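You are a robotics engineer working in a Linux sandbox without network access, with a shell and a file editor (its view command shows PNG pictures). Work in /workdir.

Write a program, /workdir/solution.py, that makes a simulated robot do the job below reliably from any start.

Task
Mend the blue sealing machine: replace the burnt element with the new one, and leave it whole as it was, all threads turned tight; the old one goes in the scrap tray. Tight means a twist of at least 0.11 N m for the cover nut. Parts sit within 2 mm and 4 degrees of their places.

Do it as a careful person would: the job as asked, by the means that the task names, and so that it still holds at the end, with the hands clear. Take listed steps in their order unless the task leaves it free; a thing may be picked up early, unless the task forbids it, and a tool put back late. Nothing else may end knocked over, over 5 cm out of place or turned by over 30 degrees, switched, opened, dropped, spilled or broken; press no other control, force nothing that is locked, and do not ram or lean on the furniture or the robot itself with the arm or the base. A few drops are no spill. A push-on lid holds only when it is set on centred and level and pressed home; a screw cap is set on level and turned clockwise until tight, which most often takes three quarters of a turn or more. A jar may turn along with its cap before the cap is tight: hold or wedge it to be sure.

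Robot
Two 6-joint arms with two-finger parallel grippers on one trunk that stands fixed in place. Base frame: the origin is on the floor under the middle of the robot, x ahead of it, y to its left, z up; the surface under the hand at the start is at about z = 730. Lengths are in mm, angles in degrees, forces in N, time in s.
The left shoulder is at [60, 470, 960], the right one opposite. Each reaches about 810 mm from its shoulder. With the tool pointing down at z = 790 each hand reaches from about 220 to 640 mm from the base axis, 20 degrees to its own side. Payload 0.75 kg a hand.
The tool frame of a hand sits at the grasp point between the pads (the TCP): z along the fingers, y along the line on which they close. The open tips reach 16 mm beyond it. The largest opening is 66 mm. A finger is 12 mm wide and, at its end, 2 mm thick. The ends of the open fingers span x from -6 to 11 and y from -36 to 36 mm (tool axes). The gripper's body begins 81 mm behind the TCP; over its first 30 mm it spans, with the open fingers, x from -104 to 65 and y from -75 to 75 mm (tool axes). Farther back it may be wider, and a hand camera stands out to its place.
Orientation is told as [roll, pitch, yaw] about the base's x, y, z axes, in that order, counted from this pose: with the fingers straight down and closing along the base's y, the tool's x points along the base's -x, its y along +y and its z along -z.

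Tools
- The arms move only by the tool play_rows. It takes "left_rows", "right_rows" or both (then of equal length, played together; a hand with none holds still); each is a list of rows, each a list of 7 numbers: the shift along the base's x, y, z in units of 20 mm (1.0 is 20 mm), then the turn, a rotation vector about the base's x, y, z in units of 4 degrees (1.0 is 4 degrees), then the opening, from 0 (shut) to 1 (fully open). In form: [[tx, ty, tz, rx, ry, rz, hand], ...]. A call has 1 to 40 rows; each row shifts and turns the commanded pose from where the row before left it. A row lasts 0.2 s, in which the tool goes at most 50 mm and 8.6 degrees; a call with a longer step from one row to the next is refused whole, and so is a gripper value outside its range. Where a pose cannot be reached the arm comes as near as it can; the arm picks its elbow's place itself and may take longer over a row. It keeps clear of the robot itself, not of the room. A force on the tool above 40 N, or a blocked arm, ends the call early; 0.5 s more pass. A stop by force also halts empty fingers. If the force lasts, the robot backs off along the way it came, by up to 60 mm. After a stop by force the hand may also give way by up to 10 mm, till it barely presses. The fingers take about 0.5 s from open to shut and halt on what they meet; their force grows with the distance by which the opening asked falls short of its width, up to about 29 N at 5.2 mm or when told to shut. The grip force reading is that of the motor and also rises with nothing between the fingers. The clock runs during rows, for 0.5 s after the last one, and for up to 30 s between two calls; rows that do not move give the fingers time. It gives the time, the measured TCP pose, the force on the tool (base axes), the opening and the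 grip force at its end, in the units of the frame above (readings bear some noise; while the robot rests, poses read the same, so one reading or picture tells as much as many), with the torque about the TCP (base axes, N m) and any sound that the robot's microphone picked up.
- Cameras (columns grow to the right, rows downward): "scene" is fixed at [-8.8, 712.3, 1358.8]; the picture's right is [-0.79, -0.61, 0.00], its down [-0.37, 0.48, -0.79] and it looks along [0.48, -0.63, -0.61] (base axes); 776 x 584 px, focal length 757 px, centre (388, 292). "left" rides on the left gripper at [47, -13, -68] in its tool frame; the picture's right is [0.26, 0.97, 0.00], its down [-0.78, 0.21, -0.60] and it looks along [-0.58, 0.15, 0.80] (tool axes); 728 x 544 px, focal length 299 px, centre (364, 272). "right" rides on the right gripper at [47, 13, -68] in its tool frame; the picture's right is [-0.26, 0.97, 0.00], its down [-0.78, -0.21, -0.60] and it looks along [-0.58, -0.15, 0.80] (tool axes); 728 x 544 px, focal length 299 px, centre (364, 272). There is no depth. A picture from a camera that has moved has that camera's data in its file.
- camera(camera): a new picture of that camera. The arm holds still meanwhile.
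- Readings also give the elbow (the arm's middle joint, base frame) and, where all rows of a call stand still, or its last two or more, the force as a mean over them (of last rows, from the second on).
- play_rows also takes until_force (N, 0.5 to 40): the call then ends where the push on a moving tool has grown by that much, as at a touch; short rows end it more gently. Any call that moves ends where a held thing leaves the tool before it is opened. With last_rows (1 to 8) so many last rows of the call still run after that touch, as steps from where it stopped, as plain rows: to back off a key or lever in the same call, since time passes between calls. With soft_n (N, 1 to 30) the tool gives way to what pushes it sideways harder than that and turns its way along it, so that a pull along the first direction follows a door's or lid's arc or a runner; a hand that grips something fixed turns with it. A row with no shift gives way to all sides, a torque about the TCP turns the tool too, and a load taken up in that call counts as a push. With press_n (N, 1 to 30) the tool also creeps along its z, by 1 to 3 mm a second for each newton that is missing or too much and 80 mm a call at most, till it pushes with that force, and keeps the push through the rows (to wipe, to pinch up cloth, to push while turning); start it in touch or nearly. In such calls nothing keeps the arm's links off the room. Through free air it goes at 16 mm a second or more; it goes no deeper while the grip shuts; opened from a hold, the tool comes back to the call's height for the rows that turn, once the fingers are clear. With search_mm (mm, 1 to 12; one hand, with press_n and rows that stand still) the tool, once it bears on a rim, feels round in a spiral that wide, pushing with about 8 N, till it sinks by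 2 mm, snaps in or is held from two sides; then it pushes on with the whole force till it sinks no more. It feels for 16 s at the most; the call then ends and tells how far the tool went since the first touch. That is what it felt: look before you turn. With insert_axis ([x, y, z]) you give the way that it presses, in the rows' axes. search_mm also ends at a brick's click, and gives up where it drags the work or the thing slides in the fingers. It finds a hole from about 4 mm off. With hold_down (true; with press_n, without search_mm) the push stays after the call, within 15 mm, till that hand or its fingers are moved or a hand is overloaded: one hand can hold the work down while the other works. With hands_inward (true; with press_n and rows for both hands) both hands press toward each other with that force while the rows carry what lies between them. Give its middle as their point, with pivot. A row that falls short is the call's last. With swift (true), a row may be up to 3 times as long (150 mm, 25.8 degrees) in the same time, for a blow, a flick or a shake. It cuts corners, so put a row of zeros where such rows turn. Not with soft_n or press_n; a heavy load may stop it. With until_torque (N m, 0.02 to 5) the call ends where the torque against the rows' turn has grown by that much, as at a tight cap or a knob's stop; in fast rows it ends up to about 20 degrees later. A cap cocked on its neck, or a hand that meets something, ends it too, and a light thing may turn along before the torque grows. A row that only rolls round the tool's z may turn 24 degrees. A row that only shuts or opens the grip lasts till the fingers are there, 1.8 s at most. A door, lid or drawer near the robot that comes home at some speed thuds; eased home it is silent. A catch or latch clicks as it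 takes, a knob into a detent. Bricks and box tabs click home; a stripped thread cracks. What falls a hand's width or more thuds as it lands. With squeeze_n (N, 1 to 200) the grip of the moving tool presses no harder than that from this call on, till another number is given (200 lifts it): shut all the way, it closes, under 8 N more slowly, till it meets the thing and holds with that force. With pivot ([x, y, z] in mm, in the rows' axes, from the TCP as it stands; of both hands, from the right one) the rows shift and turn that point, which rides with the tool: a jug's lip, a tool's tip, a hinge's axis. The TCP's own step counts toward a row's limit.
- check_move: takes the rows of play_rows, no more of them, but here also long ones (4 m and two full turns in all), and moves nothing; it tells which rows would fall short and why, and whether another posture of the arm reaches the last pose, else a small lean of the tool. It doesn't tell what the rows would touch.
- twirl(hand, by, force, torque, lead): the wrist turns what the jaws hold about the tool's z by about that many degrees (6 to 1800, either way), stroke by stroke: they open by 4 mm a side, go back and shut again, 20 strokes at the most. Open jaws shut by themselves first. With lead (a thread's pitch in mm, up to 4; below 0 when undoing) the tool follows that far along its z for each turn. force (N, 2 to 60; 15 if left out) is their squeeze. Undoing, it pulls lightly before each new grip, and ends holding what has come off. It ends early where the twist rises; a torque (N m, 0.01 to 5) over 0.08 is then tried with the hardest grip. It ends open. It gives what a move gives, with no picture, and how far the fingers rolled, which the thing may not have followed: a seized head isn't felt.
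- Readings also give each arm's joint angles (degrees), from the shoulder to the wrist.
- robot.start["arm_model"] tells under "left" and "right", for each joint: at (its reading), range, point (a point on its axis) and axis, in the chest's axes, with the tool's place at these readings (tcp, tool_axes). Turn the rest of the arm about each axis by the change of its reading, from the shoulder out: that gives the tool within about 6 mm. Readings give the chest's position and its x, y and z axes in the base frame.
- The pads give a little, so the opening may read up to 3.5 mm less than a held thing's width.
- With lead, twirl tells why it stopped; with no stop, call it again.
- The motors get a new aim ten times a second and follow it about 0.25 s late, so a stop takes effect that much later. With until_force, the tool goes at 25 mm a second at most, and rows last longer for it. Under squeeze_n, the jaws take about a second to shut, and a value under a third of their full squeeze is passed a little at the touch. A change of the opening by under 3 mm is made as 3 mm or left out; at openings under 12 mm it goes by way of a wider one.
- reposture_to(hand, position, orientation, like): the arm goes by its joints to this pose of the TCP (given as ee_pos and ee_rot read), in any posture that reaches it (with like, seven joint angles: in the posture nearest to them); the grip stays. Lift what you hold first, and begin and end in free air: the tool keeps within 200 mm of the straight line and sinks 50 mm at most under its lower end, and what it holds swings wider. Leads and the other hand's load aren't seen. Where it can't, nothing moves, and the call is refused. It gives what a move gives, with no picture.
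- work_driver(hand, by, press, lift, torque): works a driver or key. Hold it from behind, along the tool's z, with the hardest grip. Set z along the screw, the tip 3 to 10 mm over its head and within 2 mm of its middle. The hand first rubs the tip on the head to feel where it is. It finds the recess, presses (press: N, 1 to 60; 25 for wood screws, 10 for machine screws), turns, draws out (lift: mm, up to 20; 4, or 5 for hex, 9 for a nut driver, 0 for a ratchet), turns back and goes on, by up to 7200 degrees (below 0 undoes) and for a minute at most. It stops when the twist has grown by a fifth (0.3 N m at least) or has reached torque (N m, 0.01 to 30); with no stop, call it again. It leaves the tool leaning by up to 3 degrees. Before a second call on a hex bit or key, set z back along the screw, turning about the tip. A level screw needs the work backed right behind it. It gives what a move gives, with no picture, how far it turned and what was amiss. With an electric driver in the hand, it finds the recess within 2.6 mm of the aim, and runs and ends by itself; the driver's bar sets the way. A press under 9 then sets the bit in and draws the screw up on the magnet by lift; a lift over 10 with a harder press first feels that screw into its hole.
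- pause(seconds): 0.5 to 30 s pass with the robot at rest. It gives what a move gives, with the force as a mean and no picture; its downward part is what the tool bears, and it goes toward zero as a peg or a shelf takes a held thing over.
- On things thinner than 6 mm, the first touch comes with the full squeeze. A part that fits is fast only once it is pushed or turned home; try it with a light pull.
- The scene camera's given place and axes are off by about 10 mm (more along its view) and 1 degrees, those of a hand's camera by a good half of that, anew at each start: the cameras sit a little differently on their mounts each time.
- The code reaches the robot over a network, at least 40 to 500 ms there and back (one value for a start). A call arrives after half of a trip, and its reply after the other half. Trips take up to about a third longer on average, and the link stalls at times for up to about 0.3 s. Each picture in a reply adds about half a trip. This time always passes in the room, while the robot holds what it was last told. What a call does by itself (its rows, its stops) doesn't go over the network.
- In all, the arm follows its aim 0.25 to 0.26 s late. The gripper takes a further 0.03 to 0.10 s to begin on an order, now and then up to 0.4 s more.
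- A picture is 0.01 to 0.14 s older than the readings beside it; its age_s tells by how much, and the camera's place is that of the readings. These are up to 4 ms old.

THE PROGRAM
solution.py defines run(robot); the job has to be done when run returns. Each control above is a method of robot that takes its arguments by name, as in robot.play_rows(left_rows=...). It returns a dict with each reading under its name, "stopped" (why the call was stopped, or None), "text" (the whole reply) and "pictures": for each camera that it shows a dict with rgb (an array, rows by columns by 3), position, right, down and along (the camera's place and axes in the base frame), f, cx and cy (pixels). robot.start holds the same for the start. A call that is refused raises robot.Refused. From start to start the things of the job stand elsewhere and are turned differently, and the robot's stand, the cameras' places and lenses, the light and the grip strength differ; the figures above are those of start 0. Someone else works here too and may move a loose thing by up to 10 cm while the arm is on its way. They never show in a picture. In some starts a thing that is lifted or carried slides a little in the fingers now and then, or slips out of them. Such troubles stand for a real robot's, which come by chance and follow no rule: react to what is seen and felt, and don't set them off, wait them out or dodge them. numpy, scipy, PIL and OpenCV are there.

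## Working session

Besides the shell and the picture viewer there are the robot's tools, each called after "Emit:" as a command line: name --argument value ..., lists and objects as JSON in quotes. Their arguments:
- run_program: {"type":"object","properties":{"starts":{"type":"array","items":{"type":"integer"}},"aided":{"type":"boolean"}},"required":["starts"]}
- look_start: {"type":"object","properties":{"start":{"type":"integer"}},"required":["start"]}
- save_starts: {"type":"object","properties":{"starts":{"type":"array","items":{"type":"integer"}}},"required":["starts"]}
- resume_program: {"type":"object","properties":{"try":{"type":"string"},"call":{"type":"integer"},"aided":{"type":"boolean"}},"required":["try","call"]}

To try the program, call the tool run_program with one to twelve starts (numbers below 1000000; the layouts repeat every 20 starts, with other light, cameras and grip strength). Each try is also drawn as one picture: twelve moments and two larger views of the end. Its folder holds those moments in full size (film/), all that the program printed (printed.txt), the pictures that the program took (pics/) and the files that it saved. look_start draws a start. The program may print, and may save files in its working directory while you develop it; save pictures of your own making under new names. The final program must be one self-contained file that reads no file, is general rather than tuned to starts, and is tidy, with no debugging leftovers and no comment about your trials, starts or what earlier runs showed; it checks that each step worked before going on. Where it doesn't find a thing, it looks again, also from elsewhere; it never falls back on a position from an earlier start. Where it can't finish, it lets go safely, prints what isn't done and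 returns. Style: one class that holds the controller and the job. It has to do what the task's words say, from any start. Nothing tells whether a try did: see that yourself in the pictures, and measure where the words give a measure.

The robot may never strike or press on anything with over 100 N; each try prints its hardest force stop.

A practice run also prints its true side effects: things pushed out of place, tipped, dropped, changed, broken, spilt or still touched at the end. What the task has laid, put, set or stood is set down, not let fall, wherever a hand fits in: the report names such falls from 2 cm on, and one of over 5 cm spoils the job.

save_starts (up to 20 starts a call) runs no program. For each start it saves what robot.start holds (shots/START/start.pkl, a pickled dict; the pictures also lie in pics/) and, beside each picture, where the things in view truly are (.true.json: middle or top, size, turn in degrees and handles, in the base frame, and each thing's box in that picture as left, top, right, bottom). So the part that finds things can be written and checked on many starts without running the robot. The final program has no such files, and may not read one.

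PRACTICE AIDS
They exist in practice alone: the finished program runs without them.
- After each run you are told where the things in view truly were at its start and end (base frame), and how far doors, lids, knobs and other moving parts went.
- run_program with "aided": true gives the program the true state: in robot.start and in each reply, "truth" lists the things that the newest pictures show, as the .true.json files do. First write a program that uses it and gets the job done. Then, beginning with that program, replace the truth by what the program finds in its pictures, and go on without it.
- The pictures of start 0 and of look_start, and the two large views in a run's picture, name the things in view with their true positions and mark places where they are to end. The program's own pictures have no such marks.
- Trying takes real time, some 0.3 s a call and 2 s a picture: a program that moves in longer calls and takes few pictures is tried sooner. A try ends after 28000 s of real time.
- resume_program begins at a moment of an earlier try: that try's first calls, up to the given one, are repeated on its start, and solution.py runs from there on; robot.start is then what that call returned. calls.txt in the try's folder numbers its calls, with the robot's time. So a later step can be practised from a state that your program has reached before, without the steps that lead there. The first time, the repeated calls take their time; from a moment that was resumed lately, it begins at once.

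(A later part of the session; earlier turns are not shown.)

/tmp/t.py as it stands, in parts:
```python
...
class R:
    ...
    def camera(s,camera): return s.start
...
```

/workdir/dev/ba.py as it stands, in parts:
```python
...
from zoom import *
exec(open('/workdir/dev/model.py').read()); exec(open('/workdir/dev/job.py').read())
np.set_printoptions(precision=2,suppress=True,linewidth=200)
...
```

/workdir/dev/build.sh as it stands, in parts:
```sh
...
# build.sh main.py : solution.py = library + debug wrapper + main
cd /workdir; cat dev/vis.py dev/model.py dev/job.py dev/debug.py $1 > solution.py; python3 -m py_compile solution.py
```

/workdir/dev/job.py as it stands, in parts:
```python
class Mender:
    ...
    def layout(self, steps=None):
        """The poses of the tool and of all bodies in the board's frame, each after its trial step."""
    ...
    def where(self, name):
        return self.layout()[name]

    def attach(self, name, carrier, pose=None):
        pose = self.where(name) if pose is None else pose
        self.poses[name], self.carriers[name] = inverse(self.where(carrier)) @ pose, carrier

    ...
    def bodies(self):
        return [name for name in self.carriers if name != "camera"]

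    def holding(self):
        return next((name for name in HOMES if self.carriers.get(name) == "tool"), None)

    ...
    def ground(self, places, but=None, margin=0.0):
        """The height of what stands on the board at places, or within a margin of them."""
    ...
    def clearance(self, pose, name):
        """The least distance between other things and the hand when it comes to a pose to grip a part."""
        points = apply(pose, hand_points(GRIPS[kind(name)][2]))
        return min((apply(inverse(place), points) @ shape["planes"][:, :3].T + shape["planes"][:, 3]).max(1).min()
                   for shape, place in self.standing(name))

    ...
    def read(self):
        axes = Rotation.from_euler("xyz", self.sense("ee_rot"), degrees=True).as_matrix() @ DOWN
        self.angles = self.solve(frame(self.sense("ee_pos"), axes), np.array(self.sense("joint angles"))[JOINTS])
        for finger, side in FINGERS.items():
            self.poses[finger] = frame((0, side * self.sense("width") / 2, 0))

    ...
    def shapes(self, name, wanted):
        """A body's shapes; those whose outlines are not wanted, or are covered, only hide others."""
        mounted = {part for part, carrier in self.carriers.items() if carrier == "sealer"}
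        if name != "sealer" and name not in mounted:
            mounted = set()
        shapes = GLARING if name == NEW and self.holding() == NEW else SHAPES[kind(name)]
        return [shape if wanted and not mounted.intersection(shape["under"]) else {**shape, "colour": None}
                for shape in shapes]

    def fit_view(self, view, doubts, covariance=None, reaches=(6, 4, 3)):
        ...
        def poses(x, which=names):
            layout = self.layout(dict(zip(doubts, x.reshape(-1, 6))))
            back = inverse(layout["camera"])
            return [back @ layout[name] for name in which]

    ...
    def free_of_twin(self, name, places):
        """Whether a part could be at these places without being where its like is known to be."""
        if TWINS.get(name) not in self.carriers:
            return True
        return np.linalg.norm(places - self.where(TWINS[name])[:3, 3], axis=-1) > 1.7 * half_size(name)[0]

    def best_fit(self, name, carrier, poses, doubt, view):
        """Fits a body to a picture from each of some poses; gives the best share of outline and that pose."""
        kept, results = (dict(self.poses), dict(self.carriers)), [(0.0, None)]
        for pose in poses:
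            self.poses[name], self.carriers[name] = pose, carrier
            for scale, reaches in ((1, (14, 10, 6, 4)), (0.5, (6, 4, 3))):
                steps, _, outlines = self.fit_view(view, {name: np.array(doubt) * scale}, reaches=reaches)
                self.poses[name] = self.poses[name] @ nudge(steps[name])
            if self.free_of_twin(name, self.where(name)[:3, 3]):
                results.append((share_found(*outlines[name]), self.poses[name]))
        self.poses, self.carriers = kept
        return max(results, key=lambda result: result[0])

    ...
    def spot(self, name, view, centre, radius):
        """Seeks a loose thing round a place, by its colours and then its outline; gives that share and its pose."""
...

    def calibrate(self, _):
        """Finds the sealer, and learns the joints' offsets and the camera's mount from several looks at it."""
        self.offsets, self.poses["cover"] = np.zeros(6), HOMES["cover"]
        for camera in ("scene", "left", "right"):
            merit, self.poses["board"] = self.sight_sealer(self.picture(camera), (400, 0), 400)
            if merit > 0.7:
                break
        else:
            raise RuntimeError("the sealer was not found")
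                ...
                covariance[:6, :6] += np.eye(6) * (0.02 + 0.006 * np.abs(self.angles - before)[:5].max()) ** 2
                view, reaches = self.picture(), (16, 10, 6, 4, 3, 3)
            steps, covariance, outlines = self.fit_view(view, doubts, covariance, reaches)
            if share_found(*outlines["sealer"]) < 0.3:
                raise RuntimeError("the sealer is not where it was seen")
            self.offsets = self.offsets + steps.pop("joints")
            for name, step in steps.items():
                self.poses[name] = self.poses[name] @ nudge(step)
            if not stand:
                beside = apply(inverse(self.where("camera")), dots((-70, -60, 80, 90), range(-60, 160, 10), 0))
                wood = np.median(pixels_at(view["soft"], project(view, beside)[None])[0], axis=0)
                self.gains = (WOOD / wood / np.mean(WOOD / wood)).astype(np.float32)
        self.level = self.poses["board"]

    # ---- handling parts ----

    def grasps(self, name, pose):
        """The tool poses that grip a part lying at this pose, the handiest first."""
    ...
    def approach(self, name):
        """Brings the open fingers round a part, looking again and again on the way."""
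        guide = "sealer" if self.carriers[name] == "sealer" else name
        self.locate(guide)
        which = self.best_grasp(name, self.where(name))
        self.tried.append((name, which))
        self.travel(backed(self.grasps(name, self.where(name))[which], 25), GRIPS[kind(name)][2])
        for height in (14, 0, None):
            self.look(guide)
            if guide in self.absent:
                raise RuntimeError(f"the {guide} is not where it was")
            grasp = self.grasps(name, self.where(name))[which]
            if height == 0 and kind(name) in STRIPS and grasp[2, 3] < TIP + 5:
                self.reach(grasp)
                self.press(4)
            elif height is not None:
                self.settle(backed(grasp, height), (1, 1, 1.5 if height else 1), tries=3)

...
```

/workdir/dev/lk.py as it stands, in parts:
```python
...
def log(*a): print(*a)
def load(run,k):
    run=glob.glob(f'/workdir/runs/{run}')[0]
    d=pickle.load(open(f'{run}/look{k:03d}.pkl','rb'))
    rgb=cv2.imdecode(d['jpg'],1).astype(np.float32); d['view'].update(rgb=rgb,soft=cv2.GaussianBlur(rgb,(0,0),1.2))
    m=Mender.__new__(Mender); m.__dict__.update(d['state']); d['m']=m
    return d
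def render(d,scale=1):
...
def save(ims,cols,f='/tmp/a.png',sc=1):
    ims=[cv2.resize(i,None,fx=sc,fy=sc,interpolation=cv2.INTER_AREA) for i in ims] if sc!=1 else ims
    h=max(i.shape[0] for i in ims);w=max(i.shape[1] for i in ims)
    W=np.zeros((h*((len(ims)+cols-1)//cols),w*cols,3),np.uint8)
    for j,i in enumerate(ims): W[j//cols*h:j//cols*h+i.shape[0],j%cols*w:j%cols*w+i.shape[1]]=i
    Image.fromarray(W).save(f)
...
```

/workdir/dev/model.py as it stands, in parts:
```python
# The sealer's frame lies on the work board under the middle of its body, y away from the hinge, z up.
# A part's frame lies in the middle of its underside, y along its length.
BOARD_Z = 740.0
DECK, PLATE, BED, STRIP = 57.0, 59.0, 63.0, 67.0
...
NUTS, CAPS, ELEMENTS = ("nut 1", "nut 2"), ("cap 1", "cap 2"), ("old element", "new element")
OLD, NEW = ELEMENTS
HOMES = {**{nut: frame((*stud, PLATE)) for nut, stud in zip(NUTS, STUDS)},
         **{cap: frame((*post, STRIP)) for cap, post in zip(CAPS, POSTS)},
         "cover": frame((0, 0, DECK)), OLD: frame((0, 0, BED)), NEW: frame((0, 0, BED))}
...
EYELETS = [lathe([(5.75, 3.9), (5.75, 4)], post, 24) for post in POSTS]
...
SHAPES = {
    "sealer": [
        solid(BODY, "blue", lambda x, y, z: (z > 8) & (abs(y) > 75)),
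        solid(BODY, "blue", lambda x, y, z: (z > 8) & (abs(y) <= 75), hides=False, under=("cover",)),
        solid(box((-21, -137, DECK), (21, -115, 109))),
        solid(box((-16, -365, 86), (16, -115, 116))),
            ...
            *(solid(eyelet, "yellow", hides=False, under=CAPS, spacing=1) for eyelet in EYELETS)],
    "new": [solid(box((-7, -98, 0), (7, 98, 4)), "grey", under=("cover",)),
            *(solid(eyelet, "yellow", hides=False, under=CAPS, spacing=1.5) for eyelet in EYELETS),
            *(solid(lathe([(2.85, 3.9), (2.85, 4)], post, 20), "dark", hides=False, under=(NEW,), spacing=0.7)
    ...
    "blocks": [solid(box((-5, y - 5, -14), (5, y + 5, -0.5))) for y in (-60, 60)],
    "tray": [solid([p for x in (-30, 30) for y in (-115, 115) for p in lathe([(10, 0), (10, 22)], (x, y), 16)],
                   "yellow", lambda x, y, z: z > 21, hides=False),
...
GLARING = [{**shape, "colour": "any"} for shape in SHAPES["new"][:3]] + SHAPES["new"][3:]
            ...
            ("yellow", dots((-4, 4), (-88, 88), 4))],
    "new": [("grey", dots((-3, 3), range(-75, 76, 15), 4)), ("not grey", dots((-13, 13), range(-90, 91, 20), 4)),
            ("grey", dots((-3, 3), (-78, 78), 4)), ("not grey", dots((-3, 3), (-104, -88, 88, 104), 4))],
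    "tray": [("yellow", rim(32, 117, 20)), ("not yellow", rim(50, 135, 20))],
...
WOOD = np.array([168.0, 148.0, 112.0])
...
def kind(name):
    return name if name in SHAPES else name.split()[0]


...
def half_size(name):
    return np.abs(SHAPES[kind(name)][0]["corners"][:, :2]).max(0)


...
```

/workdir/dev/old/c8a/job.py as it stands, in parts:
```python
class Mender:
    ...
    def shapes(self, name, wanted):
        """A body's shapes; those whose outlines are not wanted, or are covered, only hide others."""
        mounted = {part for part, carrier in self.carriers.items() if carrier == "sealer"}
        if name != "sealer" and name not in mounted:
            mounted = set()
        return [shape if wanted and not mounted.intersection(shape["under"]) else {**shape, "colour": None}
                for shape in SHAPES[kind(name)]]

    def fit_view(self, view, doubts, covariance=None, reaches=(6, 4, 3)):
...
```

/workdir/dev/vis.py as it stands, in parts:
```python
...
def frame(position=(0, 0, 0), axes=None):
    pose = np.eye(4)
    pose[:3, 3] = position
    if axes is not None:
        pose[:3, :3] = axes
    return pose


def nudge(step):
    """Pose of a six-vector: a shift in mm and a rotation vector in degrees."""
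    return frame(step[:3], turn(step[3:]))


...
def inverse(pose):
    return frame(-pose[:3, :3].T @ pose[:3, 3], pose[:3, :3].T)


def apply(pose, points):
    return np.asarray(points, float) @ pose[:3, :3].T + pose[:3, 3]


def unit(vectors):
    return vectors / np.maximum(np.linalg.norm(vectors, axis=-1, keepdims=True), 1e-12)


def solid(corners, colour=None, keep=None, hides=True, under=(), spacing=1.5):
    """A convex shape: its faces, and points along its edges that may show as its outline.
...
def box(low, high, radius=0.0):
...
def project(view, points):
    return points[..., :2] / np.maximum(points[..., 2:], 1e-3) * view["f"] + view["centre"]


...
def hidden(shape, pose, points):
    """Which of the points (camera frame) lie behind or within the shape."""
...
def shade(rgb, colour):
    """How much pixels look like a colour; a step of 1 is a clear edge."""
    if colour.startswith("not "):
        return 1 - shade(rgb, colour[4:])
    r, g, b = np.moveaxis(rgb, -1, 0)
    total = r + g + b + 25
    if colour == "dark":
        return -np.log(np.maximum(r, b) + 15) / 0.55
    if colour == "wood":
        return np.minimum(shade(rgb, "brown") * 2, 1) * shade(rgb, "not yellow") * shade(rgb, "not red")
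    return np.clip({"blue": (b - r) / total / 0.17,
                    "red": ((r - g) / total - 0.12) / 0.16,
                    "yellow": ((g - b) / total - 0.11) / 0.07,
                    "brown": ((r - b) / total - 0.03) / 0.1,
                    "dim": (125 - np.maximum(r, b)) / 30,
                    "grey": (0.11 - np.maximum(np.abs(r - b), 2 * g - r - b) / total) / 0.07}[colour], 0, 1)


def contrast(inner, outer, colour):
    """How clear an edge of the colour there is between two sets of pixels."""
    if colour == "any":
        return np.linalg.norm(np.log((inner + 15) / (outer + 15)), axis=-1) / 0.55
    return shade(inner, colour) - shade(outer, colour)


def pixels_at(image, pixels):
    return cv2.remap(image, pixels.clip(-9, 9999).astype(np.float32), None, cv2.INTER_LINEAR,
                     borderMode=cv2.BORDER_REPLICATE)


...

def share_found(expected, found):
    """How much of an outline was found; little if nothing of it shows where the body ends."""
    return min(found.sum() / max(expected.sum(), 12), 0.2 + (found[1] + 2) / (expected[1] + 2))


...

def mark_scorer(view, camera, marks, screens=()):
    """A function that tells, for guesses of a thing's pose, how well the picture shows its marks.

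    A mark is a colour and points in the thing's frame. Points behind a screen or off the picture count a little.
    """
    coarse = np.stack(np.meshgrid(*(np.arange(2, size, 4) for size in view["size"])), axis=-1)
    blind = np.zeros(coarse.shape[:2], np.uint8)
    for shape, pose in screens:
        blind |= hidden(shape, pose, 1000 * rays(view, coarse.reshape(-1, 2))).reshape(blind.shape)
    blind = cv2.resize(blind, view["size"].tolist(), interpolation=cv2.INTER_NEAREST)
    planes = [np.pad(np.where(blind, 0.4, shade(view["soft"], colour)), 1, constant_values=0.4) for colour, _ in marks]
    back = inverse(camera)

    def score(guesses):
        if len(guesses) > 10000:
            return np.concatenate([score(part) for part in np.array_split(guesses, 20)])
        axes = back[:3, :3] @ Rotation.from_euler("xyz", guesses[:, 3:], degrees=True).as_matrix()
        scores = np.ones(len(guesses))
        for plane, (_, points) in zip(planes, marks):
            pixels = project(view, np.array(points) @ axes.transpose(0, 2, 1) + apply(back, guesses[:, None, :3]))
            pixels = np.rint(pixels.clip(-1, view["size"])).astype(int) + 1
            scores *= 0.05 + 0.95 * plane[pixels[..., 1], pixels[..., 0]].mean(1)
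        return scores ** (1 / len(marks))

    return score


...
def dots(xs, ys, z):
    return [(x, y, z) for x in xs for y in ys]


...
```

View /tmp/a.png

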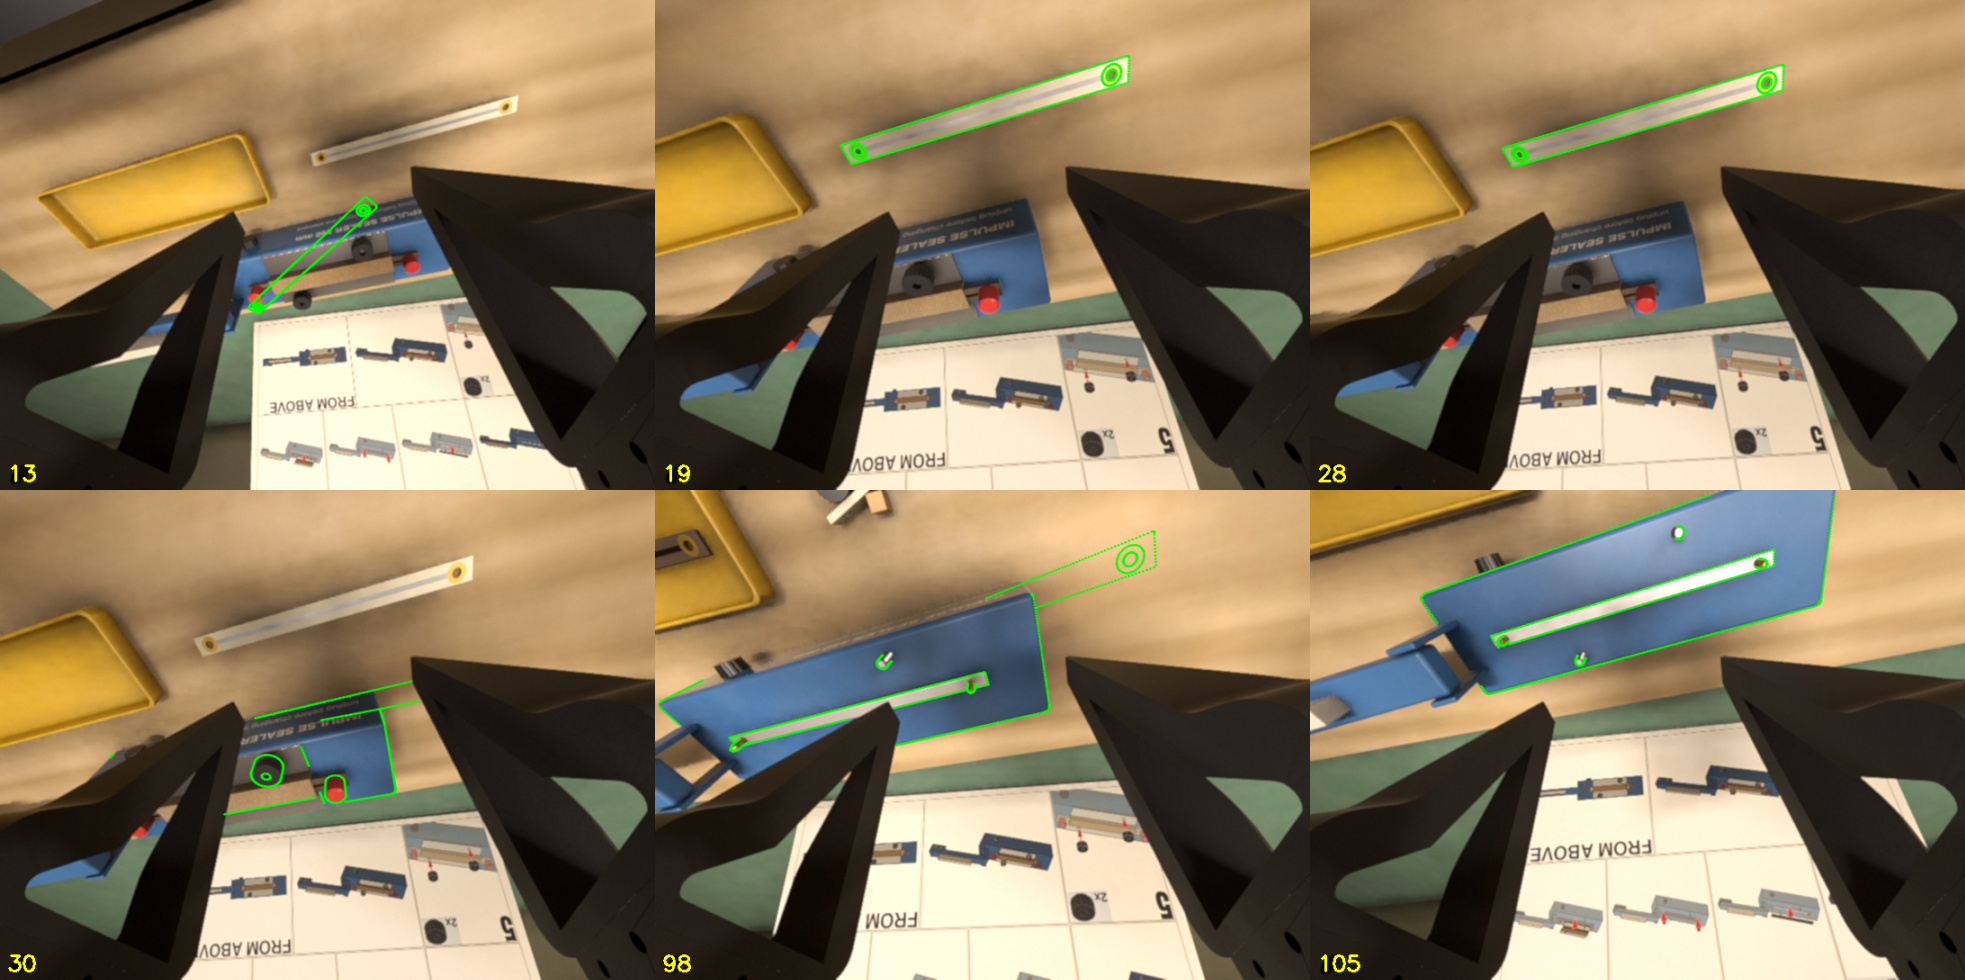

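```bash
cd /workdir; cat > /tmp/t15.py <<'EOF'
exec(open('/workdir/dev/lk.py').read().split("if __name__")[0])
import re,os
P=frame((-115,110,14))
rows=[]
for f in sorted(glob.glob('/workdir/runs/042_*/log.txt')+glob.glob('/workdir/runs/041_*/log.txt')+glob.glob('/workdir/runs/035_*/log.txt')):
    run=f.split('/')[-2]; seen=set(); n=0
    for k in range(9,32):
        try: d=load(run,k)
        except Exception: continue
        if d['calls'] in seen: continue
        seen.add(d['calls']); m=d['m']; v=d['view']
        cam=inverse(m.where('camera'))@P
        def col(pts):
            px=project(v,apply(cam,pts))
            if (px<3).any() or (px>v['size']-4).any(): return None
            return pixels_at(v['soft'],px[None])[0]
        s=col(dots((-4,4),range(-70,71,10),4)); w=col(dots((-12,12),range(-70,71,10),4)); e=col([(4.3*np.cos(a),y+4.3*np.sin(a),4) for a in np.arange(8)*np.pi/4 for y in (-88,88)])
        if s is None or w is None or e is None: continue
        if s.min(1).min()<50 or w.max(1).min()<40: continue
        ch=lambda c:(c[:,0]-c[:,2])/(c.sum(1)+25); ye=lambda c:(c[:,1]-c[:,2])/(c.sum(1)+25)
        lr=np.log((s.min(1)+15)/(w.min(1)+15))
        rows.append([*np.percentile(ch(s),(50,90)),*np.percentile(ch(w),(10,50)),*np.percentile(lr,(10,50)),np.median(ye(e)),np.median(ye(s)),np.median(s.min(1)),np.median(w.min(1))])
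        n+=1
        if n<=1: print(run[:3],run[9:],k,'strip',np.median(s,0).round(),'wood',np.median(w,0).round(),'eye',np.median(e,0).round(),np.round(rows[-1][:8],2))
R=np.array(rows); print(len(R)); print('chS50 chS90 chW10 chW50 lr10 lr50 yeE yeS minS minW'); print(np.percentile(R,(0,5,50,95,100),axis=0).round(3))
EOF
python3 /tmp/t15.py
```

```text
035 40 9 strip [241. 236. 209.] wood [161. 140. 105.] eye [246. 244. 200.] [0.05 0.05 0.1  0.12 0.45 0.58 0.06 0.04]
035 41 9 strip [252. 247. 217.] wood [169. 149. 114.] eye [249. 243. 193.] [0.05 0.05 0.1  0.12 0.38 0.54 0.07 0.04]
035 42 9 strip [219. 215. 190.] wood [141. 126.  98.] eye [245. 236. 160.] [0.05 0.05 0.1  0.11 0.48 0.6  0.12 0.04]
035 43 9 strip [235. 231. 209.] wood [162. 143. 109.] eye [237. 233. 198.] [0.04 0.04 0.1  0.12 0.45 0.59 0.05 0.03]
035 44 9 strip [228. 225. 203.] wood [155. 137. 105.] eye [216. 202. 157.] [0.04 0.04 0.09 0.12 0.43 0.57 0.08 0.03]
035 45 9 strip [137. 136. 123.] wood [91. 79. 61.] eye [145. 141. 115.] [0.03 0.04 0.09 0.11 0.47 0.58 0.07 0.03]
035 46 9 strip [197. 194. 170.] wood [130. 115.  88.] eye [210. 197. 144.] [0.04 0.05 0.1  0.12 0.42 0.55 0.09 0.04]
035 47 15 strip [156. 153. 135.] wood [100.  88.  68.] eye [194. 164.  91.] [0.04 0.05 0.1  0.11 0.45 0.59 0.17 0.04]
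035 48 15 strip [134. 131. 114.] wood [93. 81. 59.] eye [148. 126.  73.] [0.05 0.06 0.12 0.13 0.45 0.54 0.16 0.05]
035 49 9 strip [207. 201. 177.] wood [139. 122.  92.] eye [225. 219. 176.] [0.05 0.05 0.1  0.12 0.44 0.57 0.07 0.04]
035 50 15 strip [169. 168. 135.] wood [118. 103.  72.] eye [189. 170.  91.] [0.07 0.07 0.13 0.14 0.45 0.5  0.17 0.07]
035 58 9 strip [215. 209. 186.] wood [147. 131. 100.] eye [235. 215. 130.] [0.04 0.05 0.1  0.12 0.45 0.58 0.14 0.03]
041 51 9 strip [229. 225. 201.] wood [154. 135. 104.] eye [241. 229. 170.] [0.04 0.05 0.1  0.12 0.45 0.58 0.08 0.03]
041 52 9 strip [254. 251. 223.] wood [169. 150. 114.] eye [248. 244. 184.] [0.04 0.05 0.1  0.12 0.46 0.58 0.08 0.04]
041 53 9 strip [222. 220. 198.] wood [154. 136. 102.] eye [225. 222. 183.] [0.04 0.05 0.1  0.12 0.44 0.56 0.06 0.03]
041 54 9 strip [241. 238. 215.] wood [170. 148. 114.] eye [240. 236. 196.] [0.03 0.05 0.1  0.12 0.42 0.56 0.06 0.03]
041 55 9 strip [254. 252. 226.] wood [175. 154. 117.] eye [252. 250. 195.] [0.04 0.05 0.11 0.12 0.45 0.58 0.06 0.04]
041 56 9 strip [240. 236. 208.] wood [164. 145. 110.] eye [241. 230. 187.] [0.04 0.05 0.1  0.12 0.41 0.56 0.07 0.04]
041 57 9 strip [226. 224. 207.] wood [161. 141. 106.] eye [223. 222. 193.] [0.03 0.04 0.1  0.13 0.44 0.56 0.03 0.03]
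041 59 9 strip [231. 229. 209.] wood [160. 144. 113.] eye [235. 234. 162.] [0.03 0.04 0.09 0.11 0.43 0.6  0.11 0.03]
041 67 21 strip [147. 138. 117.] wood [102.  85.  61.] eye [184. 148.  76.] [0.07 0.08 0.13 0.15 0.44 0.51 0.17 0.05]
041 68 9 strip [183. 181. 162.] wood [124. 111.  86.] eye [206. 191. 126.] [0.04 0.04 0.1  0.11 0.43 0.61 0.12 0.03]
041 70 15 strip [159. 160. 127.] wood [113. 101.  70.] eye [184. 162.  83.] [0.07 0.07 0.13 0.14 0.42 0.51 0.19 0.07]
041 78 15 strip [144. 141. 124.] wood [102.  88.  66.] eye [176. 149.  79.] [0.05 0.05 0.11 0.12 0.41 0.54 0.16 0.04]
042 107 9 strip [128. 124. 107.] wood [89. 77. 58.] eye [163. 140.  82.] [0.05 0.06 0.12 0.12 0.49 0.62 0.14 0.04]
042 118 9 strip [108. 107.  93.] wood [76. 68. 51.] eye [150. 129.  76.] [0.05 0.05 0.1  0.11 0.47 0.59 0.14 0.04]
042 61 9 strip [161. 154. 132.] wood [103.  88.  66.] eye [184. 157.  98.] [0.06 0.07 0.12 0.13 0.58 0.62 0.14 0.05]
042 62 9 strip [145. 138. 121.] wood [93. 79. 59.] eye [158. 134.  80.] [0.05 0.06 0.12 0.13 0.6  0.66 0.14 0.04]
042 63 9 strip [106. 103.  90.] wood [69. 60. 45.] eye [129. 109.  65.] [0.05 0.05 0.12 0.13 0.56 0.63 0.13 0.04]
042 64 9 strip [146. 140. 121.] wood [96. 82. 61.] eye [182. 158.  94.] [0.05 0.06 0.12 0.13 0.55 0.64 0.13 0.04]
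042 65 9 strip [157. 152. 132.] wood [96. 83. 63.] eye [161. 140.  87.] [0.05 0.06 0.12 0.13 0.64 0.66 0.12 0.04]
042 87 9 strip [105. 104.  89.] wood [74. 65. 48.] eye [151. 130.  74.] [0.05 0.06 0.12 0.13 0.48 0.58 0.15 0.05]
042 88 9 strip [117. 107.  88.] wood [78. 64. 44.] eye [154. 122.  64.] [0.09 0.09 0.15 0.16 0.52 0.58 0.14 0.06]
042 90 9 strip [153. 149. 130.] wood [102.  89.  67.] eye [161. 144.  88.] [0.05 0.06 0.11 0.13 0.54 0.59 0.13 0.04]
042 98 9 strip [143. 136. 116.] wood [99. 85. 61.] eye [177. 148.  88.] [0.06 0.07 0.13 0.14 0.51 0.57 0.14 0.05]
042 99 9 strip [165. 147. 120.] wood [116.  92.  64.] eye [207. 169. 101.] [0.1  0.1  0.16 0.17 0.51 0.6  0.14 0.06]
126
chS50 chS90 chW10 chW50 lr10 lr50 yeE yeS minS minW
[[  0.02   0.04   0.09   0.11   0.36   0.49   0.03   0.02  87.61  43.53]
 [  0.03   0.04   0.09   0.11   0.4    0.52   0.05   0.03 101.69  51.29]
 [  0.05   0.05   0.1    0.12   0.45   0.59   0.13   0.04 173.68  90.22]
 [  0.08   0.09   0.15   0.16   0.58   0.64   0.17   0.06 222.9  114.53]
 [  0.1    0.11   0.17   0.17   0.64   0.67   0.19   0.07 236.41 126.63]]
```

```bash
cd /workdir; cat > /tmp/t16.py <<'EOF'
exec(open('/workdir/dev/lk.py').read().split("if __name__")[0])
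G=np.array(dots(range(-190,100,8),range(-400,400,8),0),float)
def wood(d):
    m=d['m']; v=d['view']; lay=m.layout(); back=inverse(lay['camera'])
    p=apply(back,G); px=project(v,p); ok=(p[:,2]>10)&(px>3).all(1)&(px<v['size']-4).all(1); p,px=p[ok],px[ok]
    h=np.zeros(len(p),bool)
    for n in m.bodies():
        for s in SHAPES[kind(n)]:
            if s['hides']: h|=hidden(s,back@lay[n],p*.99)
    c=pixels_at(v['soft'],px[~h][None])[0] if (~h).sum() else np.zeros((0,3))
    c=c[(c[:,0]>1.1*c[:,2])&(c[:,0]>40)&(c[:,0]<250)&(c[:,2]>.4*c[:,0])]
    return c
for run in ('042_start88','042_start99','042_start87','041_start70','041_start51','042_start61'):
    out=[];seen=set()
    for k in list(range(1,30))+list(range(30,130,6)):
        try: d=load(run,k)
        except Exception: continue
        if d['calls'] in seen: continue
        seen.add(d['calls']); c=wood(d)
        if len(c)>30: out.append(f"{k}:{np.median(c[:,0]/c[:,2]):.2f}/{np.median(c[:,0]/c[:,1]):.2f}/{np.median(c[:,0]):.0f}")
    print(run,d['m'].gains,' '.join(out))
print(WOOD[0]/WOOD[2],WOOD[0]/WOOD[1])
EOF
python3 /tmp/t16.py
```

```text
042_start88 [1.08 0.99 0.93] 1:1.50/1.11/133 2:1.77/1.23/126 3:1.73/1.22/145 4:1.71/1.21/145 5:1.77/1.23/141 6:1.77/1.23/123 7:1.77/1.23/131 8:1.78/1.24/112 9:1.77/1.23/124 10:1.82/1.25/116 12:1.77/1.23/125 15:1.78/1.23/124 18:1.76/1.23/126 21:1.80/1.25/107 24:1.77/1.23/135 27:1.78/1.24/135 30:1.77/1.23/136 36:1.75/1.23/144 42:1.78/1.23/126 48:1.76/1.23/148 54:1.77/1.23/121 60:1.76/1.23/142 66:1.80/1.24/116 72:1.79/1.24/130 78:1.78/1.23/131 84:1.78/1.23/124 90:1.80/1.25/109 96:1.78/1.23/133 102:1.76/1.23/138 108:1.75/1.23/145 114:1.77/1.23/136 120:1.77/1.23/125 126:1.78/1.23/121
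042_start99 [1.02 1.   0.99] 1:1.70/1.21/203 2:1.76/1.24/208 3:1.71/1.23/216 4:1.71/1.23/207 5:1.76/1.24/200 6:1.77/1.24/194 7:1.77/1.24/196 8:1.78/1.24/178 9:1.77/1.24/192 10:1.81/1.25/188 12:1.77/1.24/198 15:1.78/1.24/198 18:1.79/1.24/181 21:1.80/1.25/182 24:1.78/1.24/198 27:1.79/1.24/179 36:1.74/1.24/191 42:1.74/1.24/213 48:1.77/1.24/205 54:1.84/1.26/181 60:1.78/1.24/203 66:1.79/1.24/169 72:1.80/1.25/192 78:1.73/1.23/205 84:1.77/1.24/188 90:1.78/1.24/206 96:1.77/1.24/169 102:1.76/1.24/212 108:1.76/1.24/214 114:1.74/1.23/194 120:1.77/1.24/216 126:1.77/1.24/203
042_start87 [0.99 1.02 0.99] 1:1.53/1.16/169 2:1.53/1.13/139 3:1.49/1.12/159 4:1.45/1.11/190 5:1.49/1.12/165 6:1.52/1.13/148 7:1.52/1.13/159 8:1.52/1.13/136 9:1.52/1.13/149 10:1.57/1.14/154 12:1.52/1.13/147 15:1.52/1.13/154 19:1.53/1.13/172 20:1.51/1.12/180 21:1.51/1.12/171 22:1.50/1.12/178 23:1.50/1.12/182 24:1.49/1.12/177 25:1.50/1.12/166 26:1.50/1.12/165 27:1.49/1.12/168 28:1.51/1.13/163 29:1.52/1.13/165 30:1.50/1.12/184 36:1.53/1.13/152 42:1.57/1.13/163 48:1.53/1.13/172 54:1.50/1.12/167 60:1.52/1.13/169 66:1.43/1.09/231 72:1.48/1.12/197 78:1.47/1.12/173 84:1.53/1.13/140 90:1.50/1.12/160 96:1.50/1.12/163 102:1.53/1.13/142 108:1.48/1.12/188 114:1.53/1.13/153 120:1.50/1.12/154 126:1.48/1.12/169
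041_start70 [0.97 1.05 0.98] 1:1.62/1.19/184 2:1.62/1.11/160 3:1.58/1.10/177 4:1.59/1.10/177 5:1.60/1.10/165 6:1.61/1.10/159 7:1.61/1.10/175 8:1.61/1.10/169 9:1.62/1.10/169 10:1.66/1.11/170 12:1.61/1.10/182 15:1.62/1.11/164 19:1.61/1.10/169 20:1.63/1.11/172 21:1.63/1.11/156 22:1.62/1.11/161 23:1.60/1.10/172 24:1.60/1.10/164 25:1.60/1.10/163 26:1.60/1.10/161 27:1.60/1.10/166 28:1.61/1.10/179 29:1.61/1.11/181 30:1.60/1.10/183 36:1.62/1.11/163 42:1.67/1.11/134 48:1.65/1.11/181 54:1.61/1.10/182 60:1.61/1.10/162 66:1.61/1.11/141 72:1.61/1.10/159 78:1.60/1.10/161 84:1.62/1.11/159 90:1.61/1.10/184 96:1.62/1.11/171 102:1.63/1.11/155 108:1.61/1.10/168 114:1.60/1.10/174 120:1.60/1.10/151 126:1.66/1.12/91
041_start51 [1.04 1.   0.96] 1:1.40/1.09/152 2:1.51/1.14/175 3:1.49/1.14/157 4:1.50/1.14/158 5:1.51/1.14/169 6:1.53/1.15/167 7:1.51/1.14/144 8:1.52/1.15/159 9:1.51/1.14/164 10:1.55/1.15/149 12:1.51/1.14/151 15:1.53/1.15/140 19:1.52/1.14/164 20:1.52/1.14/162 21:1.52/1.15/168 22:1.53/1.15/147 23:1.52/1.15/154 24:1.53/1.15/148 25:1.52/1.15/155 26:1.52/1.15/157 27:1.52/1.15/148 28:1.51/1.14/171 29:1.52/1.15/163 30:1.52/1.14/176 36:1.51/1.15/164 42:1.52/1.15/150 48:1.53/1.15/161 54:1.51/1.15/175 60:1.50/1.14/161 66:1.52/1.15/134 72:1.54/1.15/126 78:1.51/1.15/150 84:1.55/1.15/145 90:1.53/1.15/148 96:1.53/1.15/165 102:1.52/1.15/161 108:1.52/1.14/164 114:1.52/1.15/156 120:1.52/1.15/158 126:1.51/1.14/167
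042_start61 [1.01 1.01 0.98] 1:1.47/1.15/170 2:1.53/1.15/175 3:1.50/1.14/185 4:1.51/1.14/184 5:1.50/1.14/195 6:1.54/1.15/159 7:1.51/1.14/172 8:1.53/1.15/178 9:1.53/1.15/166 10:1.56/1.16/158 12:1.52/1.14/181 15:1.53/1.15/179 19:1.53/1.15/175 20:1.53/1.15/168 21:1.54/1.15/152 22:1.54/1.15/159 23:1.54/1.15/157 24:1.54/1.15/143 25:1.53/1.15/162 26:1.53/1.15/163 27:1.54/1.15/157 28:1.53/1.15/148 29:1.53/1.15/186 30:1.52/1.14/180 36:1.53/1.15/156 42:1.52/1.14/159 48:1.55/1.15/156 54:1.52/1.14/192 60:1.56/1.16/161 66:1.54/1.16/127 72:1.53/1.14/177 78:1.51/1.14/198 84:1.53/1.15/156 90:1.52/1.15/166 96:1.53/1.15/172 102:1.54/1.15/161 108:1.53/1.15/176 114:1.53/1.15/167 120:1.53/1.15/164 126:1.53/1.15/162
1.5 1.135135135135135
```

```bash
cd /workdir; sed -n '424,426p' runs/042_start87/calls.txt | cut -c1-300; for r in 041_start52 041_start54 042_start61 042_start98 042_start107 042_start65; do echo $r; grep -A1 "would meet" runs/$r/log.txt | grep -v '^--' | paste - - | sed -E 's/.*short by ([0-9.]+) mm and ([0-9.]+).*(p=\[[^]]*\]) (yaw=[^ ]*) (tilt=\[[^]]*\]).*(w=[^ ]*).*/\1 \3 \4 \5 \6/' | head -14; done
```

```text
424 752.5 s play_rows
425 753.7 s play_rows
426 756.0 s play_rows
041_start52
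6.0 p=[-153.91   54.9    25.06] yaw=0.4 tilt=[-0.25  0.28] w=27.0
7.0 p=[-153.51   54.3    25.15] yaw=0.4 tilt=[-0.15  0.18] w=27.0
6.0 p=[-153.51   54.2    25.15] yaw=0.4 tilt=[-0.15  0.18] w=27.0
041_start54
3.0 p=[-154.06   75.15   28.  ] yaw=-0.0 tilt=[0.31 0.21] w=15.1
9.0 p=[-153.09   79.23   26.72] yaw=0.1 tilt=[-0.11  0.04] w=27.0
7.0 p=[-152.99   79.13   26.72] yaw=0.2 tilt=[-0.12  0.04] w=27.0
8.0 p=[-152.99   79.13   26.72] yaw=0.2 tilt=[-0.12  0.04] w=27.0
042_start61
5.0 p=[-171.61   -9.42   52.44] yaw=0.1 tilt=[-0.11 -0.3 ] w=31.7
14.0 p=[-169.38   -7.63  112.16] yaw=-90.2 tilt=[ 0.05 -0.11] w=31.7
15.0 p=[-167.61  -11.95  112.11] yaw=90.5 tilt=[-0.14 -0.03] w=31.7
11.0 p=[-168.33  -12.2   110.22] yaw=-45.7 tilt=[ 0.18 -0.7 ] w=31.7
14.0 p=[-168.95  -10.57  112.26] yaw=45.4 tilt=[ 0.17 -0.15] w=31.7
9.0 p=[-169.31   -7.49   36.08] yaw=-179.8 tilt=[0.28 0.37] w=31.7
20.0 p=[-169.39   -7.47   35.9 ] yaw=-179.8 tilt=[0.16 0.45] w=31.7
13.0 p=[-169.61   -7.36   34.59] yaw=-179.8 tilt=[0.15 0.45] w=31.7
12.0 p=[-169.6    -7.26   34.49] yaw=-179.8 tilt=[0.15 0.45] w=31.7
042_start98
9.0 p=[-208.99   37.11   53.26] yaw=0.5 tilt=[0.17 0.68] w=20.6
13.0 p=[-209.25   36.89   52.53] yaw=0.5 tilt=[0.12 0.62] w=20.6
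13.0 p=[-209.39   36.69   52.42] yaw=0.6 tilt=[0.13 0.52] w=20.6
3.0 p=[-209.61   36.31   52.12] yaw=0.6 tilt=[0.13 0.52] w=20.6
3.0 p=[-194.19   52.22   62.6 ] yaw=-0.8 tilt=[0.32 0.29] w=31.9
10.0 p=[-192.12   54.61  107.33] yaw=-90.6 tilt=[ 0.03 -0.34] w=31.9
9.0 p=[-192.27   52.52  106.29] yaw=90.2 tilt=[-0.44 -0.2 ] w=31.9
13.0 p=[-192.47   51.79   86.94] yaw=-46.1 tilt=[ 0.36 -0.29] w=31.9
7.0 p=[-191.3    52.76  105.75] yaw=45.2 tilt=[0.06 0.1 ] w=31.9
12.0 p=[-192.01   51.77   47.35] yaw=179.6 tilt=[-0.02 -0.26] w=31.9
12.0 p=[-192.14   51.61   47.26] yaw=179.7 tilt=[-0.12 -0.26] w=31.9
12.0 p=[-192.19   51.41   47.05] yaw=179.6 tilt=[-0.11 -0.36] w=31.9
13.0 p=[-192.11   51.12   46.67] yaw=179.6 tilt=[-0.12 -0.39] w=31.9
13.0 p=[-192.14   50.92   46.47] yaw=179.6 tilt=[-0.12 -0.4 ] w=31.9
042_start107
8.0 p=[-204.64   53.43   51.12] yaw=-0.3 tilt=[0.55 0.67] w=15.0
14.0 p=[-204.98   53.23   49.84] yaw=-0.3 tilt=[0.81 0.68] w=15.0
14.0 p=[-205.09   53.16   49.75] yaw=-0.3 tilt=[0.71 0.69] w=15.0
3.0 p=[-205.13   52.65   48.75] yaw=-0.2 tilt=[0.71 0.59] w=15.0
5.0 p=[-182.24   -5.17   28.  ] yaw=-0.3 tilt=[0.54 0.36] w=15.0
5.0 p=[-182.84   -5.23   27.2 ] yaw=-0.3 tilt=[0.54 0.26] w=15.0
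7.0 p=[-202.63   54.32   53.43] yaw=-0.0 tilt=[0.17 0.39] w=26.8
11.0 p=[-199.85   55.71  105.49] yaw=-90.5 tilt=[ 0.26 -0.01] w=26.8
6.0 p=[-198.27   55.75  102.77] yaw=90.4 tilt=[-0.15 -0.28] w=26.8
20.0 p=[-200.06   55.15   92.64] yaw=-45.8 tilt=[ 0.03 -0.06] w=26.8
6.0 p=[-199.98   55.02  102.29] yaw=45.0 tilt=[-0.04  0.2 ] w=26.8
042_start65
13.0 p=[-168.09   -8.74  110.7 ] yaw=-90.6 tilt=[-0.05  0.01] w=32.0
14.0 p=[-167.51   -9.53  110.31] yaw=90.8 tilt=[-0.24  0.07] w=32.0
22.0 p=[-166.18   -9.32   99.74] yaw=-46.0 tilt=[-0.26 -0.1 ] w=32.0
11.0 p=[-168.9    -8.32  110.26] yaw=45.6 tilt=[ 0.06 -0.12] w=32.0
```

```bash
cd /workdir; python3 - <<'EOF'
import re
p='dev/vis.py'; s=open(p).read()
s=s.replace('''        return -np.log(np.maximum(r, b) + 15) / 0.55
''','''        return -np.log(np.maximum(r, b) + 15) / 0.55
    if colour == "pale":
        return np.log(np.minimum(r, b) + 15) / 0.55
''')
s=s.replace('''def share_found(expected, found):
    """How much of an outline was found; little if nothing of it shows where the body ends."""
    return min(found.sum() / max(expected.sum(), 12), 0.2 + (found[1] + 2) / (expected[1] + 2))
''','''def share_found(expected, found, least=12):
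    """How much of an outline was found; little if it is short, or if nothing of it shows where the body ends."""
    return min(found.sum() / max(expected.sum(), least), 0.2 + (found[1] + 2) / (expected[1] + 2))
''')
s=s.replace('''def mark_scorer(view''','''def likeness(view, colour):
    """How much each pixel looks like a colour, from 0 to 1; pale is what is paler than its surroundings."""
    if colour.startswith("not "):
        return 1 - likeness(view, colour[4:])
    if colour != "pale":
        return shade(view["soft"], colour)
    around = cv2.medianBlur(view["soft"].clip(0, 255).astype(np.uint8), 81).astype(np.float32)
    return np.clip(2.5 * contrast(view["soft"], around, colour) - 0.5, 0, 1)


def mark_scorer(view''')
s=s.replace('np.where(blind, 0.4, shade(view["soft"], colour))','np.where(blind, 0.4, likeness(view, colour))')
open(p,'w').write(s)

p='dev/model.py'; s=open(p).read()
s=re.sub(r'# Close to the camera.*\nGLARING.*\n','',s)
s=s.replace('''    "new": [solid(box((-7, -98, 0), (7, 98, 4)), "grey", under=("cover",)),
            *(solid(eyelet, "yellow", hides=False, under=CAPS, spacing=1.5) for eyelet in EYELETS),''','''    "new": [solid(box((-7, -98, 0), (7, 98, 4)), "pale", under=("cover",)),
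            *(solid(eyelet, "any", hides=False, under=CAPS) for eyelet in EYELETS),''')
s=s.replace('''    "new": [("grey", dots((-3, 3), range(-75, 76, 15), 4)), ("not grey", dots((-13, 13), range(-90, 91, 20), 4)),
            ("grey", dots((-3, 3), (-78, 78), 4)), ("not grey", dots((-3, 3), (-104, -88, 88, 104), 4))],''','''    "new": [("pale", dots((-4, 4), range(-75, 76, 15), 4)), ("not pale", dots((-13, 13), range(-90, 91, 20), 4)),
            ("pale", dots((-4, 4), (-78, 78), 4)), ("not pale", dots((-3, 3), (-104, 104), 4) + dots((0,), (-88, 88), 4))],''')
s=s.replace('''    "tray": [solid([p''','''    "trunk": [solid(box((-200, -700, BOARD_Z), (185, 700, 850)), spacing=100)],
    "tray": [solid([p''')
s=s.replace('''# A part's frame lies in the middle of its underside, y along its length.
''','''# A part's frame lies in the middle of its underside, y along its length. The robot's trunk is in the base frame.
''')
open(p,'w').write(s)

p='dev/job.py'; s=open(p).read()
s=s.replace('''        shapes = GLARING if name == NEW and self.holding() == NEW else SHAPES[kind(name)]
''','').replace('''                for shape in shapes]
''','''                for shape in SHAPES[kind(name)]]
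''')
old=s[s.index('            if not stand:\n                beside'):s.index('        self.level = self.poses["board"]\n\n    # ---- handling')]
s=s.replace(old,'''            if not stand:
                self.balance(view)
        self.attach("trunk", "board", inverse(self.poses["board"]))
''')
s=s.replace('''    def calibrate(self, _):''','''    def balance(self, view):
        """Takes the colour cast out of later pictures, going by the board's wood."""
        pixels = project(view, apply(inverse(self.where("camera")), dots(range(-100, 100, 5), range(-300, 300, 5), 0)))
        rgb = pixels_at(view["soft"], pixels[((pixels > 0) & (pixels < view["size"])).all(1)][None])[0]
        red, _, blue = rgb.T
        wood = rgb[(red > 50) & (red < 250) & (red > 1.15 * blue) & (red < 2.5 * blue)]
        if len(wood) > 50:
            self.gains = self.gains * (unit(WOOD) / np.median(unit(wood), axis=0)).astype(np.float32)

    def calibrate(self, _):''')
s=s.replace('''    def best_fit(self''','''    def rests(self, name):
        """Whether a loose part is borne by what stands under it, neither sunk into that nor in the air."""
        points = apply(self.where(name), dots((0,), np.linspace(-1, 1, 9) * half_size(name)[1], 0))
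        return abs((points[:, 2] - self.ground(points, name)).min()) < 18

    def best_fit(self''')
s=s.replace('''            if self.free_of_twin(name, self.where(name)[:3, 3]):
                results.append((share_found(*outlines[name]), self.poses[name]))''','''            if carrier == "tool" or name not in HOMES or (self.rests(name) and
                                                          self.free_of_twin(name, self.where(name)[:3, 3])):
                results.append((share_found(*outlines[name], max(half_size(name)[1], 12)), self.poses[name]))''')
s=s.replace('''        self.tried.append((name, which))
''','''        self.tried.append((name, which))
        if self.clearance(self.grasps(name, self.where(name))[which], name) < -8:
            raise RuntimeError(f"the hand has no room at the {name}")
''')
open(p,'w').write(s)
EOF
cat > /tmp/t17.py <<'EOF'
# offline: search for the new element in stored pictures, with the new colour balance
exec(open('/workdir/dev/lk.py').read().split("if __name__")[0])
import re,time
from multiprocessing import Pool
def regain(run):
    d=load(run,1); m=d['m']
    for n,s in zip(d['doubts'],d['x'].reshape(-1,6)):
        if n=='joints': m.offsets=m.offsets+s
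        else: m.poses[n]=m.poses[n]@nudge(s)
    m.balance(d['view']); return m.gains
def reload(run,k,g):
    d=load(run,k); m=d['m']; v=d['view']
    v['rgb']=v['rgb']*(g/m.gains); v['soft']=cv2.GaussianBlur(v['rgb'],(0,0),1.2)
    if 'trunk' not in m.carriers: m.attach('trunk','board',inverse(m.poses['board']))
    return d
def job(run):
    g=regain(run); out=[f"{run[:3]} {run[9:]} g={g}"]; seen=set()
    ks=[int(x) for x in re.findall(r'^spot (\d+) \[\d+\] new element',open(f'/workdir/runs/{run}/log.txt').read(),re.M)]
    for k in ks[:12]:
        d=reload(run,k,g); m=d['m']
        if d['calls'] in seen: continue
        seen.add(d['calls']); m.carriers.pop(NEW,None)
        high=m.where('tool')[2,3]>200
        share,pose=m.spot(NEW,d['view'],m.where('tool')[:3,3],260 if high else 60)
        ok=pose is not None and np.linalg.norm(pose[:3,3]-(-115,110,14))<4
        out.append(f"{k}{'H' if high else 'L'}:{share:.2f}"+('' if ok else f" BAD{None if pose is None else pose[:3,3].round()}"))
    return ' '.join(out)
if __name__=='__main__':
    runs=[f.split('/')[-2] for f in sorted(glob.glob('/workdir/runs/042_*/log.txt')+glob.glob('/workdir/runs/041_*/log.txt'))]
    with Pool(4) as p:
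        for r in p.imap(job,runs): print(r)
EOF
nproc; time OMP_NUM_THREADS=1 python3 /tmp/t17.py
```

```text
2
041 51 g=[1.03 0.99 0.96] 12H:0.86 15L:0.93
041 52 g=[1.03 1.   0.95] 12H:0.86 15L:0.94
041 53 g=[0.99 1.   1.01] 12H:0.86 15L:0.91
041 54 g=[1.02 1.   0.95] 12H:0.86 15L:0.91
041 55 g=[1.01 1.   0.99] 12H:0.86 15L:0.93
041 56 g=[1.04 1.   0.93] 12H:0.86 15L:0.92
041 57 g=[0.98 1.   1.04] 15H:0.86 18L:0.92
041 59 g=[0.97 1.02 1.03] 12H:0.87 15L:0.88
041 67 g=[1.   1.02 0.96] 12H:0.88 BAD[-115.  108.    6.] 15H:0.32 BAD[ 201. -199.    0.] 18H:0.81 21L:0.98
041 68 g=[0.99 1.   1.05] 12H:0.87 15L:0.94
041 70 g=[0.97 1.02 1.05] 12H:0.89 15L:0.97
041 78 g=[0.95 1.03 1.07] 12H:0.87 15L:0.96
042 107 g=[0.99 1.02 0.99] 12H:0.74 BAD[-108.  120.    0.] 15L:0.89
042 118 g=[1.05 0.99 0.93] 12H:0.83 BAD[-114.  110.    9.] 15L:0.81 BAD[-113.  115.    0.]
042 61 g=[1.   1.01 0.98] 12H:0.86 15L:0.93
042 62 g=[0.98 1.01 1.04] 12H:0.87 15L:0.93
042 63 g=[0.99 1.   1.03] 12H:0.87 15L:0.91
042 64 g=[0.99 1.02 0.98] 12H:0.86 15L:0.91
042 65 g=[0.98 1.01 1.02] 12H:0.86 15L:0.96
042 87 g=[0.99 1.01 1.  ] 12H:0.88 15L:0.84 BAD[-112.  115.    0.]
042 88 g=[1.01 0.99 1.01] 12H:0.87 15H:0.91 18L:0.97 21H:0.26 BAD[  17. -254.  140.]
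042 90 g=[0.97 1.02 1.04] 12H:0.71 BAD[-108.  121.    0.] 15L:0.81
042 98 g=[0.98 1.   1.05] 12H:0.86 15L:0.95
042 99 g=[0.95 1.02 1.08] 12H:0.89 15H:0.84 18L:0.97 21H:0.19 BAD[  -6. -235.  151.]
real	1m46.393s
user	3m19.132s
sys	0m5.756s
```

```bash
cd /workdir; cat > /tmp/t18.py <<'EOF'
exec(open('/tmp/t17.py').read().split("def job")[0])
ims=[]
for run,k in (('041_start67',12),('042_start107',12),('042_start118',12),('042_start118',15),('042_start87',15),('042_start90',12)):
    d=reload(run,k,regain(run)); m=d['m']; m.carriers.pop(NEW,None)
    bf=m.best_fit; res=[]
    def f(name,carrier,poses,doubt,view):
        r=bf(name,carrier,poses,doubt,view); res.append(f"{r[0]:.2f} {r[1][:3,3].round(1) if r[0] else ''} from {[p[:3,3].round().tolist() for p in poses[:2]]}"); return r
    m.best_fit=f
    high=m.where('tool')[2,3]>200
    d['spot']=(NEW,m.spot(NEW,d['view'],m.where('tool')[:3,3],260 if high else 60))
    print(run,k,*res,sep='\n   '); ims.append(render(d))
save(ims,3,sc=.9)
EOF
python3 /tmp/t18.py
```

```text
041_start67
   12
   0.88 [-114.9  108.     5.7] from [[-117.0, 89.0, 0.0], [-23.0, -57.0, 59.0]]
   0.88 [-115.1  109.4   12.2] from [[-117.0, 90.0, 14.0], [-114.0, 110.0, 14.0]]
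   0.88 [-115.1  109.    11. ] from [[-117.0, 90.0, 3.0], [33.0, -82.0, 62.0]]
042_start107
   12
   0.74 [-108.   119.8   -5.2] from [[-110.0, 113.0, 0.0], [-110.0, 137.0, 0.0]]
   0.66 [-114.8  109.5   12.9] from [[-115.0, 110.0, 14.0], [-115.0, 128.0, 14.0]]
   0.75 [-106.6  106.7   -9.2] from [[-111.0, 113.0, 1.0], [-25.0, -17.0, 48.0]]
042_start118
   12
   0.71 [-109.4  108.5   -3.5] from [[-111.0, 114.0, 0.0], [-111.0, 137.0, 0.0]]
   0.77 [-115.2  110.5   13.1] from [[-116.0, 114.0, 14.0], [-23.0, 135.0, 71.0]]
   0.83 [-113.9  109.5    9.4] from [[-114.0, 114.0, 11.0], [-74.0, -166.0, 23.0]]
042_start118
   15
   0.81 [-112.9  115.1    2. ] from [[-114.0, 103.0, 0.0], [-112.0, 135.0, 0.0]]
   0.81 [-115.5  110.2   13.6] from [[-117.0, 109.0, 14.0], [-116.0, 128.0, 14.0]]
   0.80 [-113.   114.4    2.3] from [[-115.0, 108.0, 8.0], [-117.0, 132.0, 14.0]]
042_start87
   15
   0.84 [-112.3  115.3    3.5] from [[-113.0, 105.0, 0.0], [-112.0, 134.0, 0.0]]
   0.81 [-114.8  110.4   15.2] from [[-116.0, 108.0, 14.0], [-113.0, 175.0, 14.0]]
   0.85 [-112.4  114.2    3.7] from [[-115.0, 107.0, 14.0], [-116.0, 132.0, 19.0]]
042_start90
   12
   0.71 [-107.9  120.7   -4.2] from [[-110.0, 114.0, 0.0], [-110.0, 133.0, 0.0]]
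   0.72 [-114.2  110.7   13.5] from [[-114.0, 113.0, 14.0], [-114.0, 144.0, 14.0]]
   0.74 [-106.1  122.4   -9.6] from [[-113.0, 130.0, 9.0], [-109.0, 113.0, 1.0]]
```

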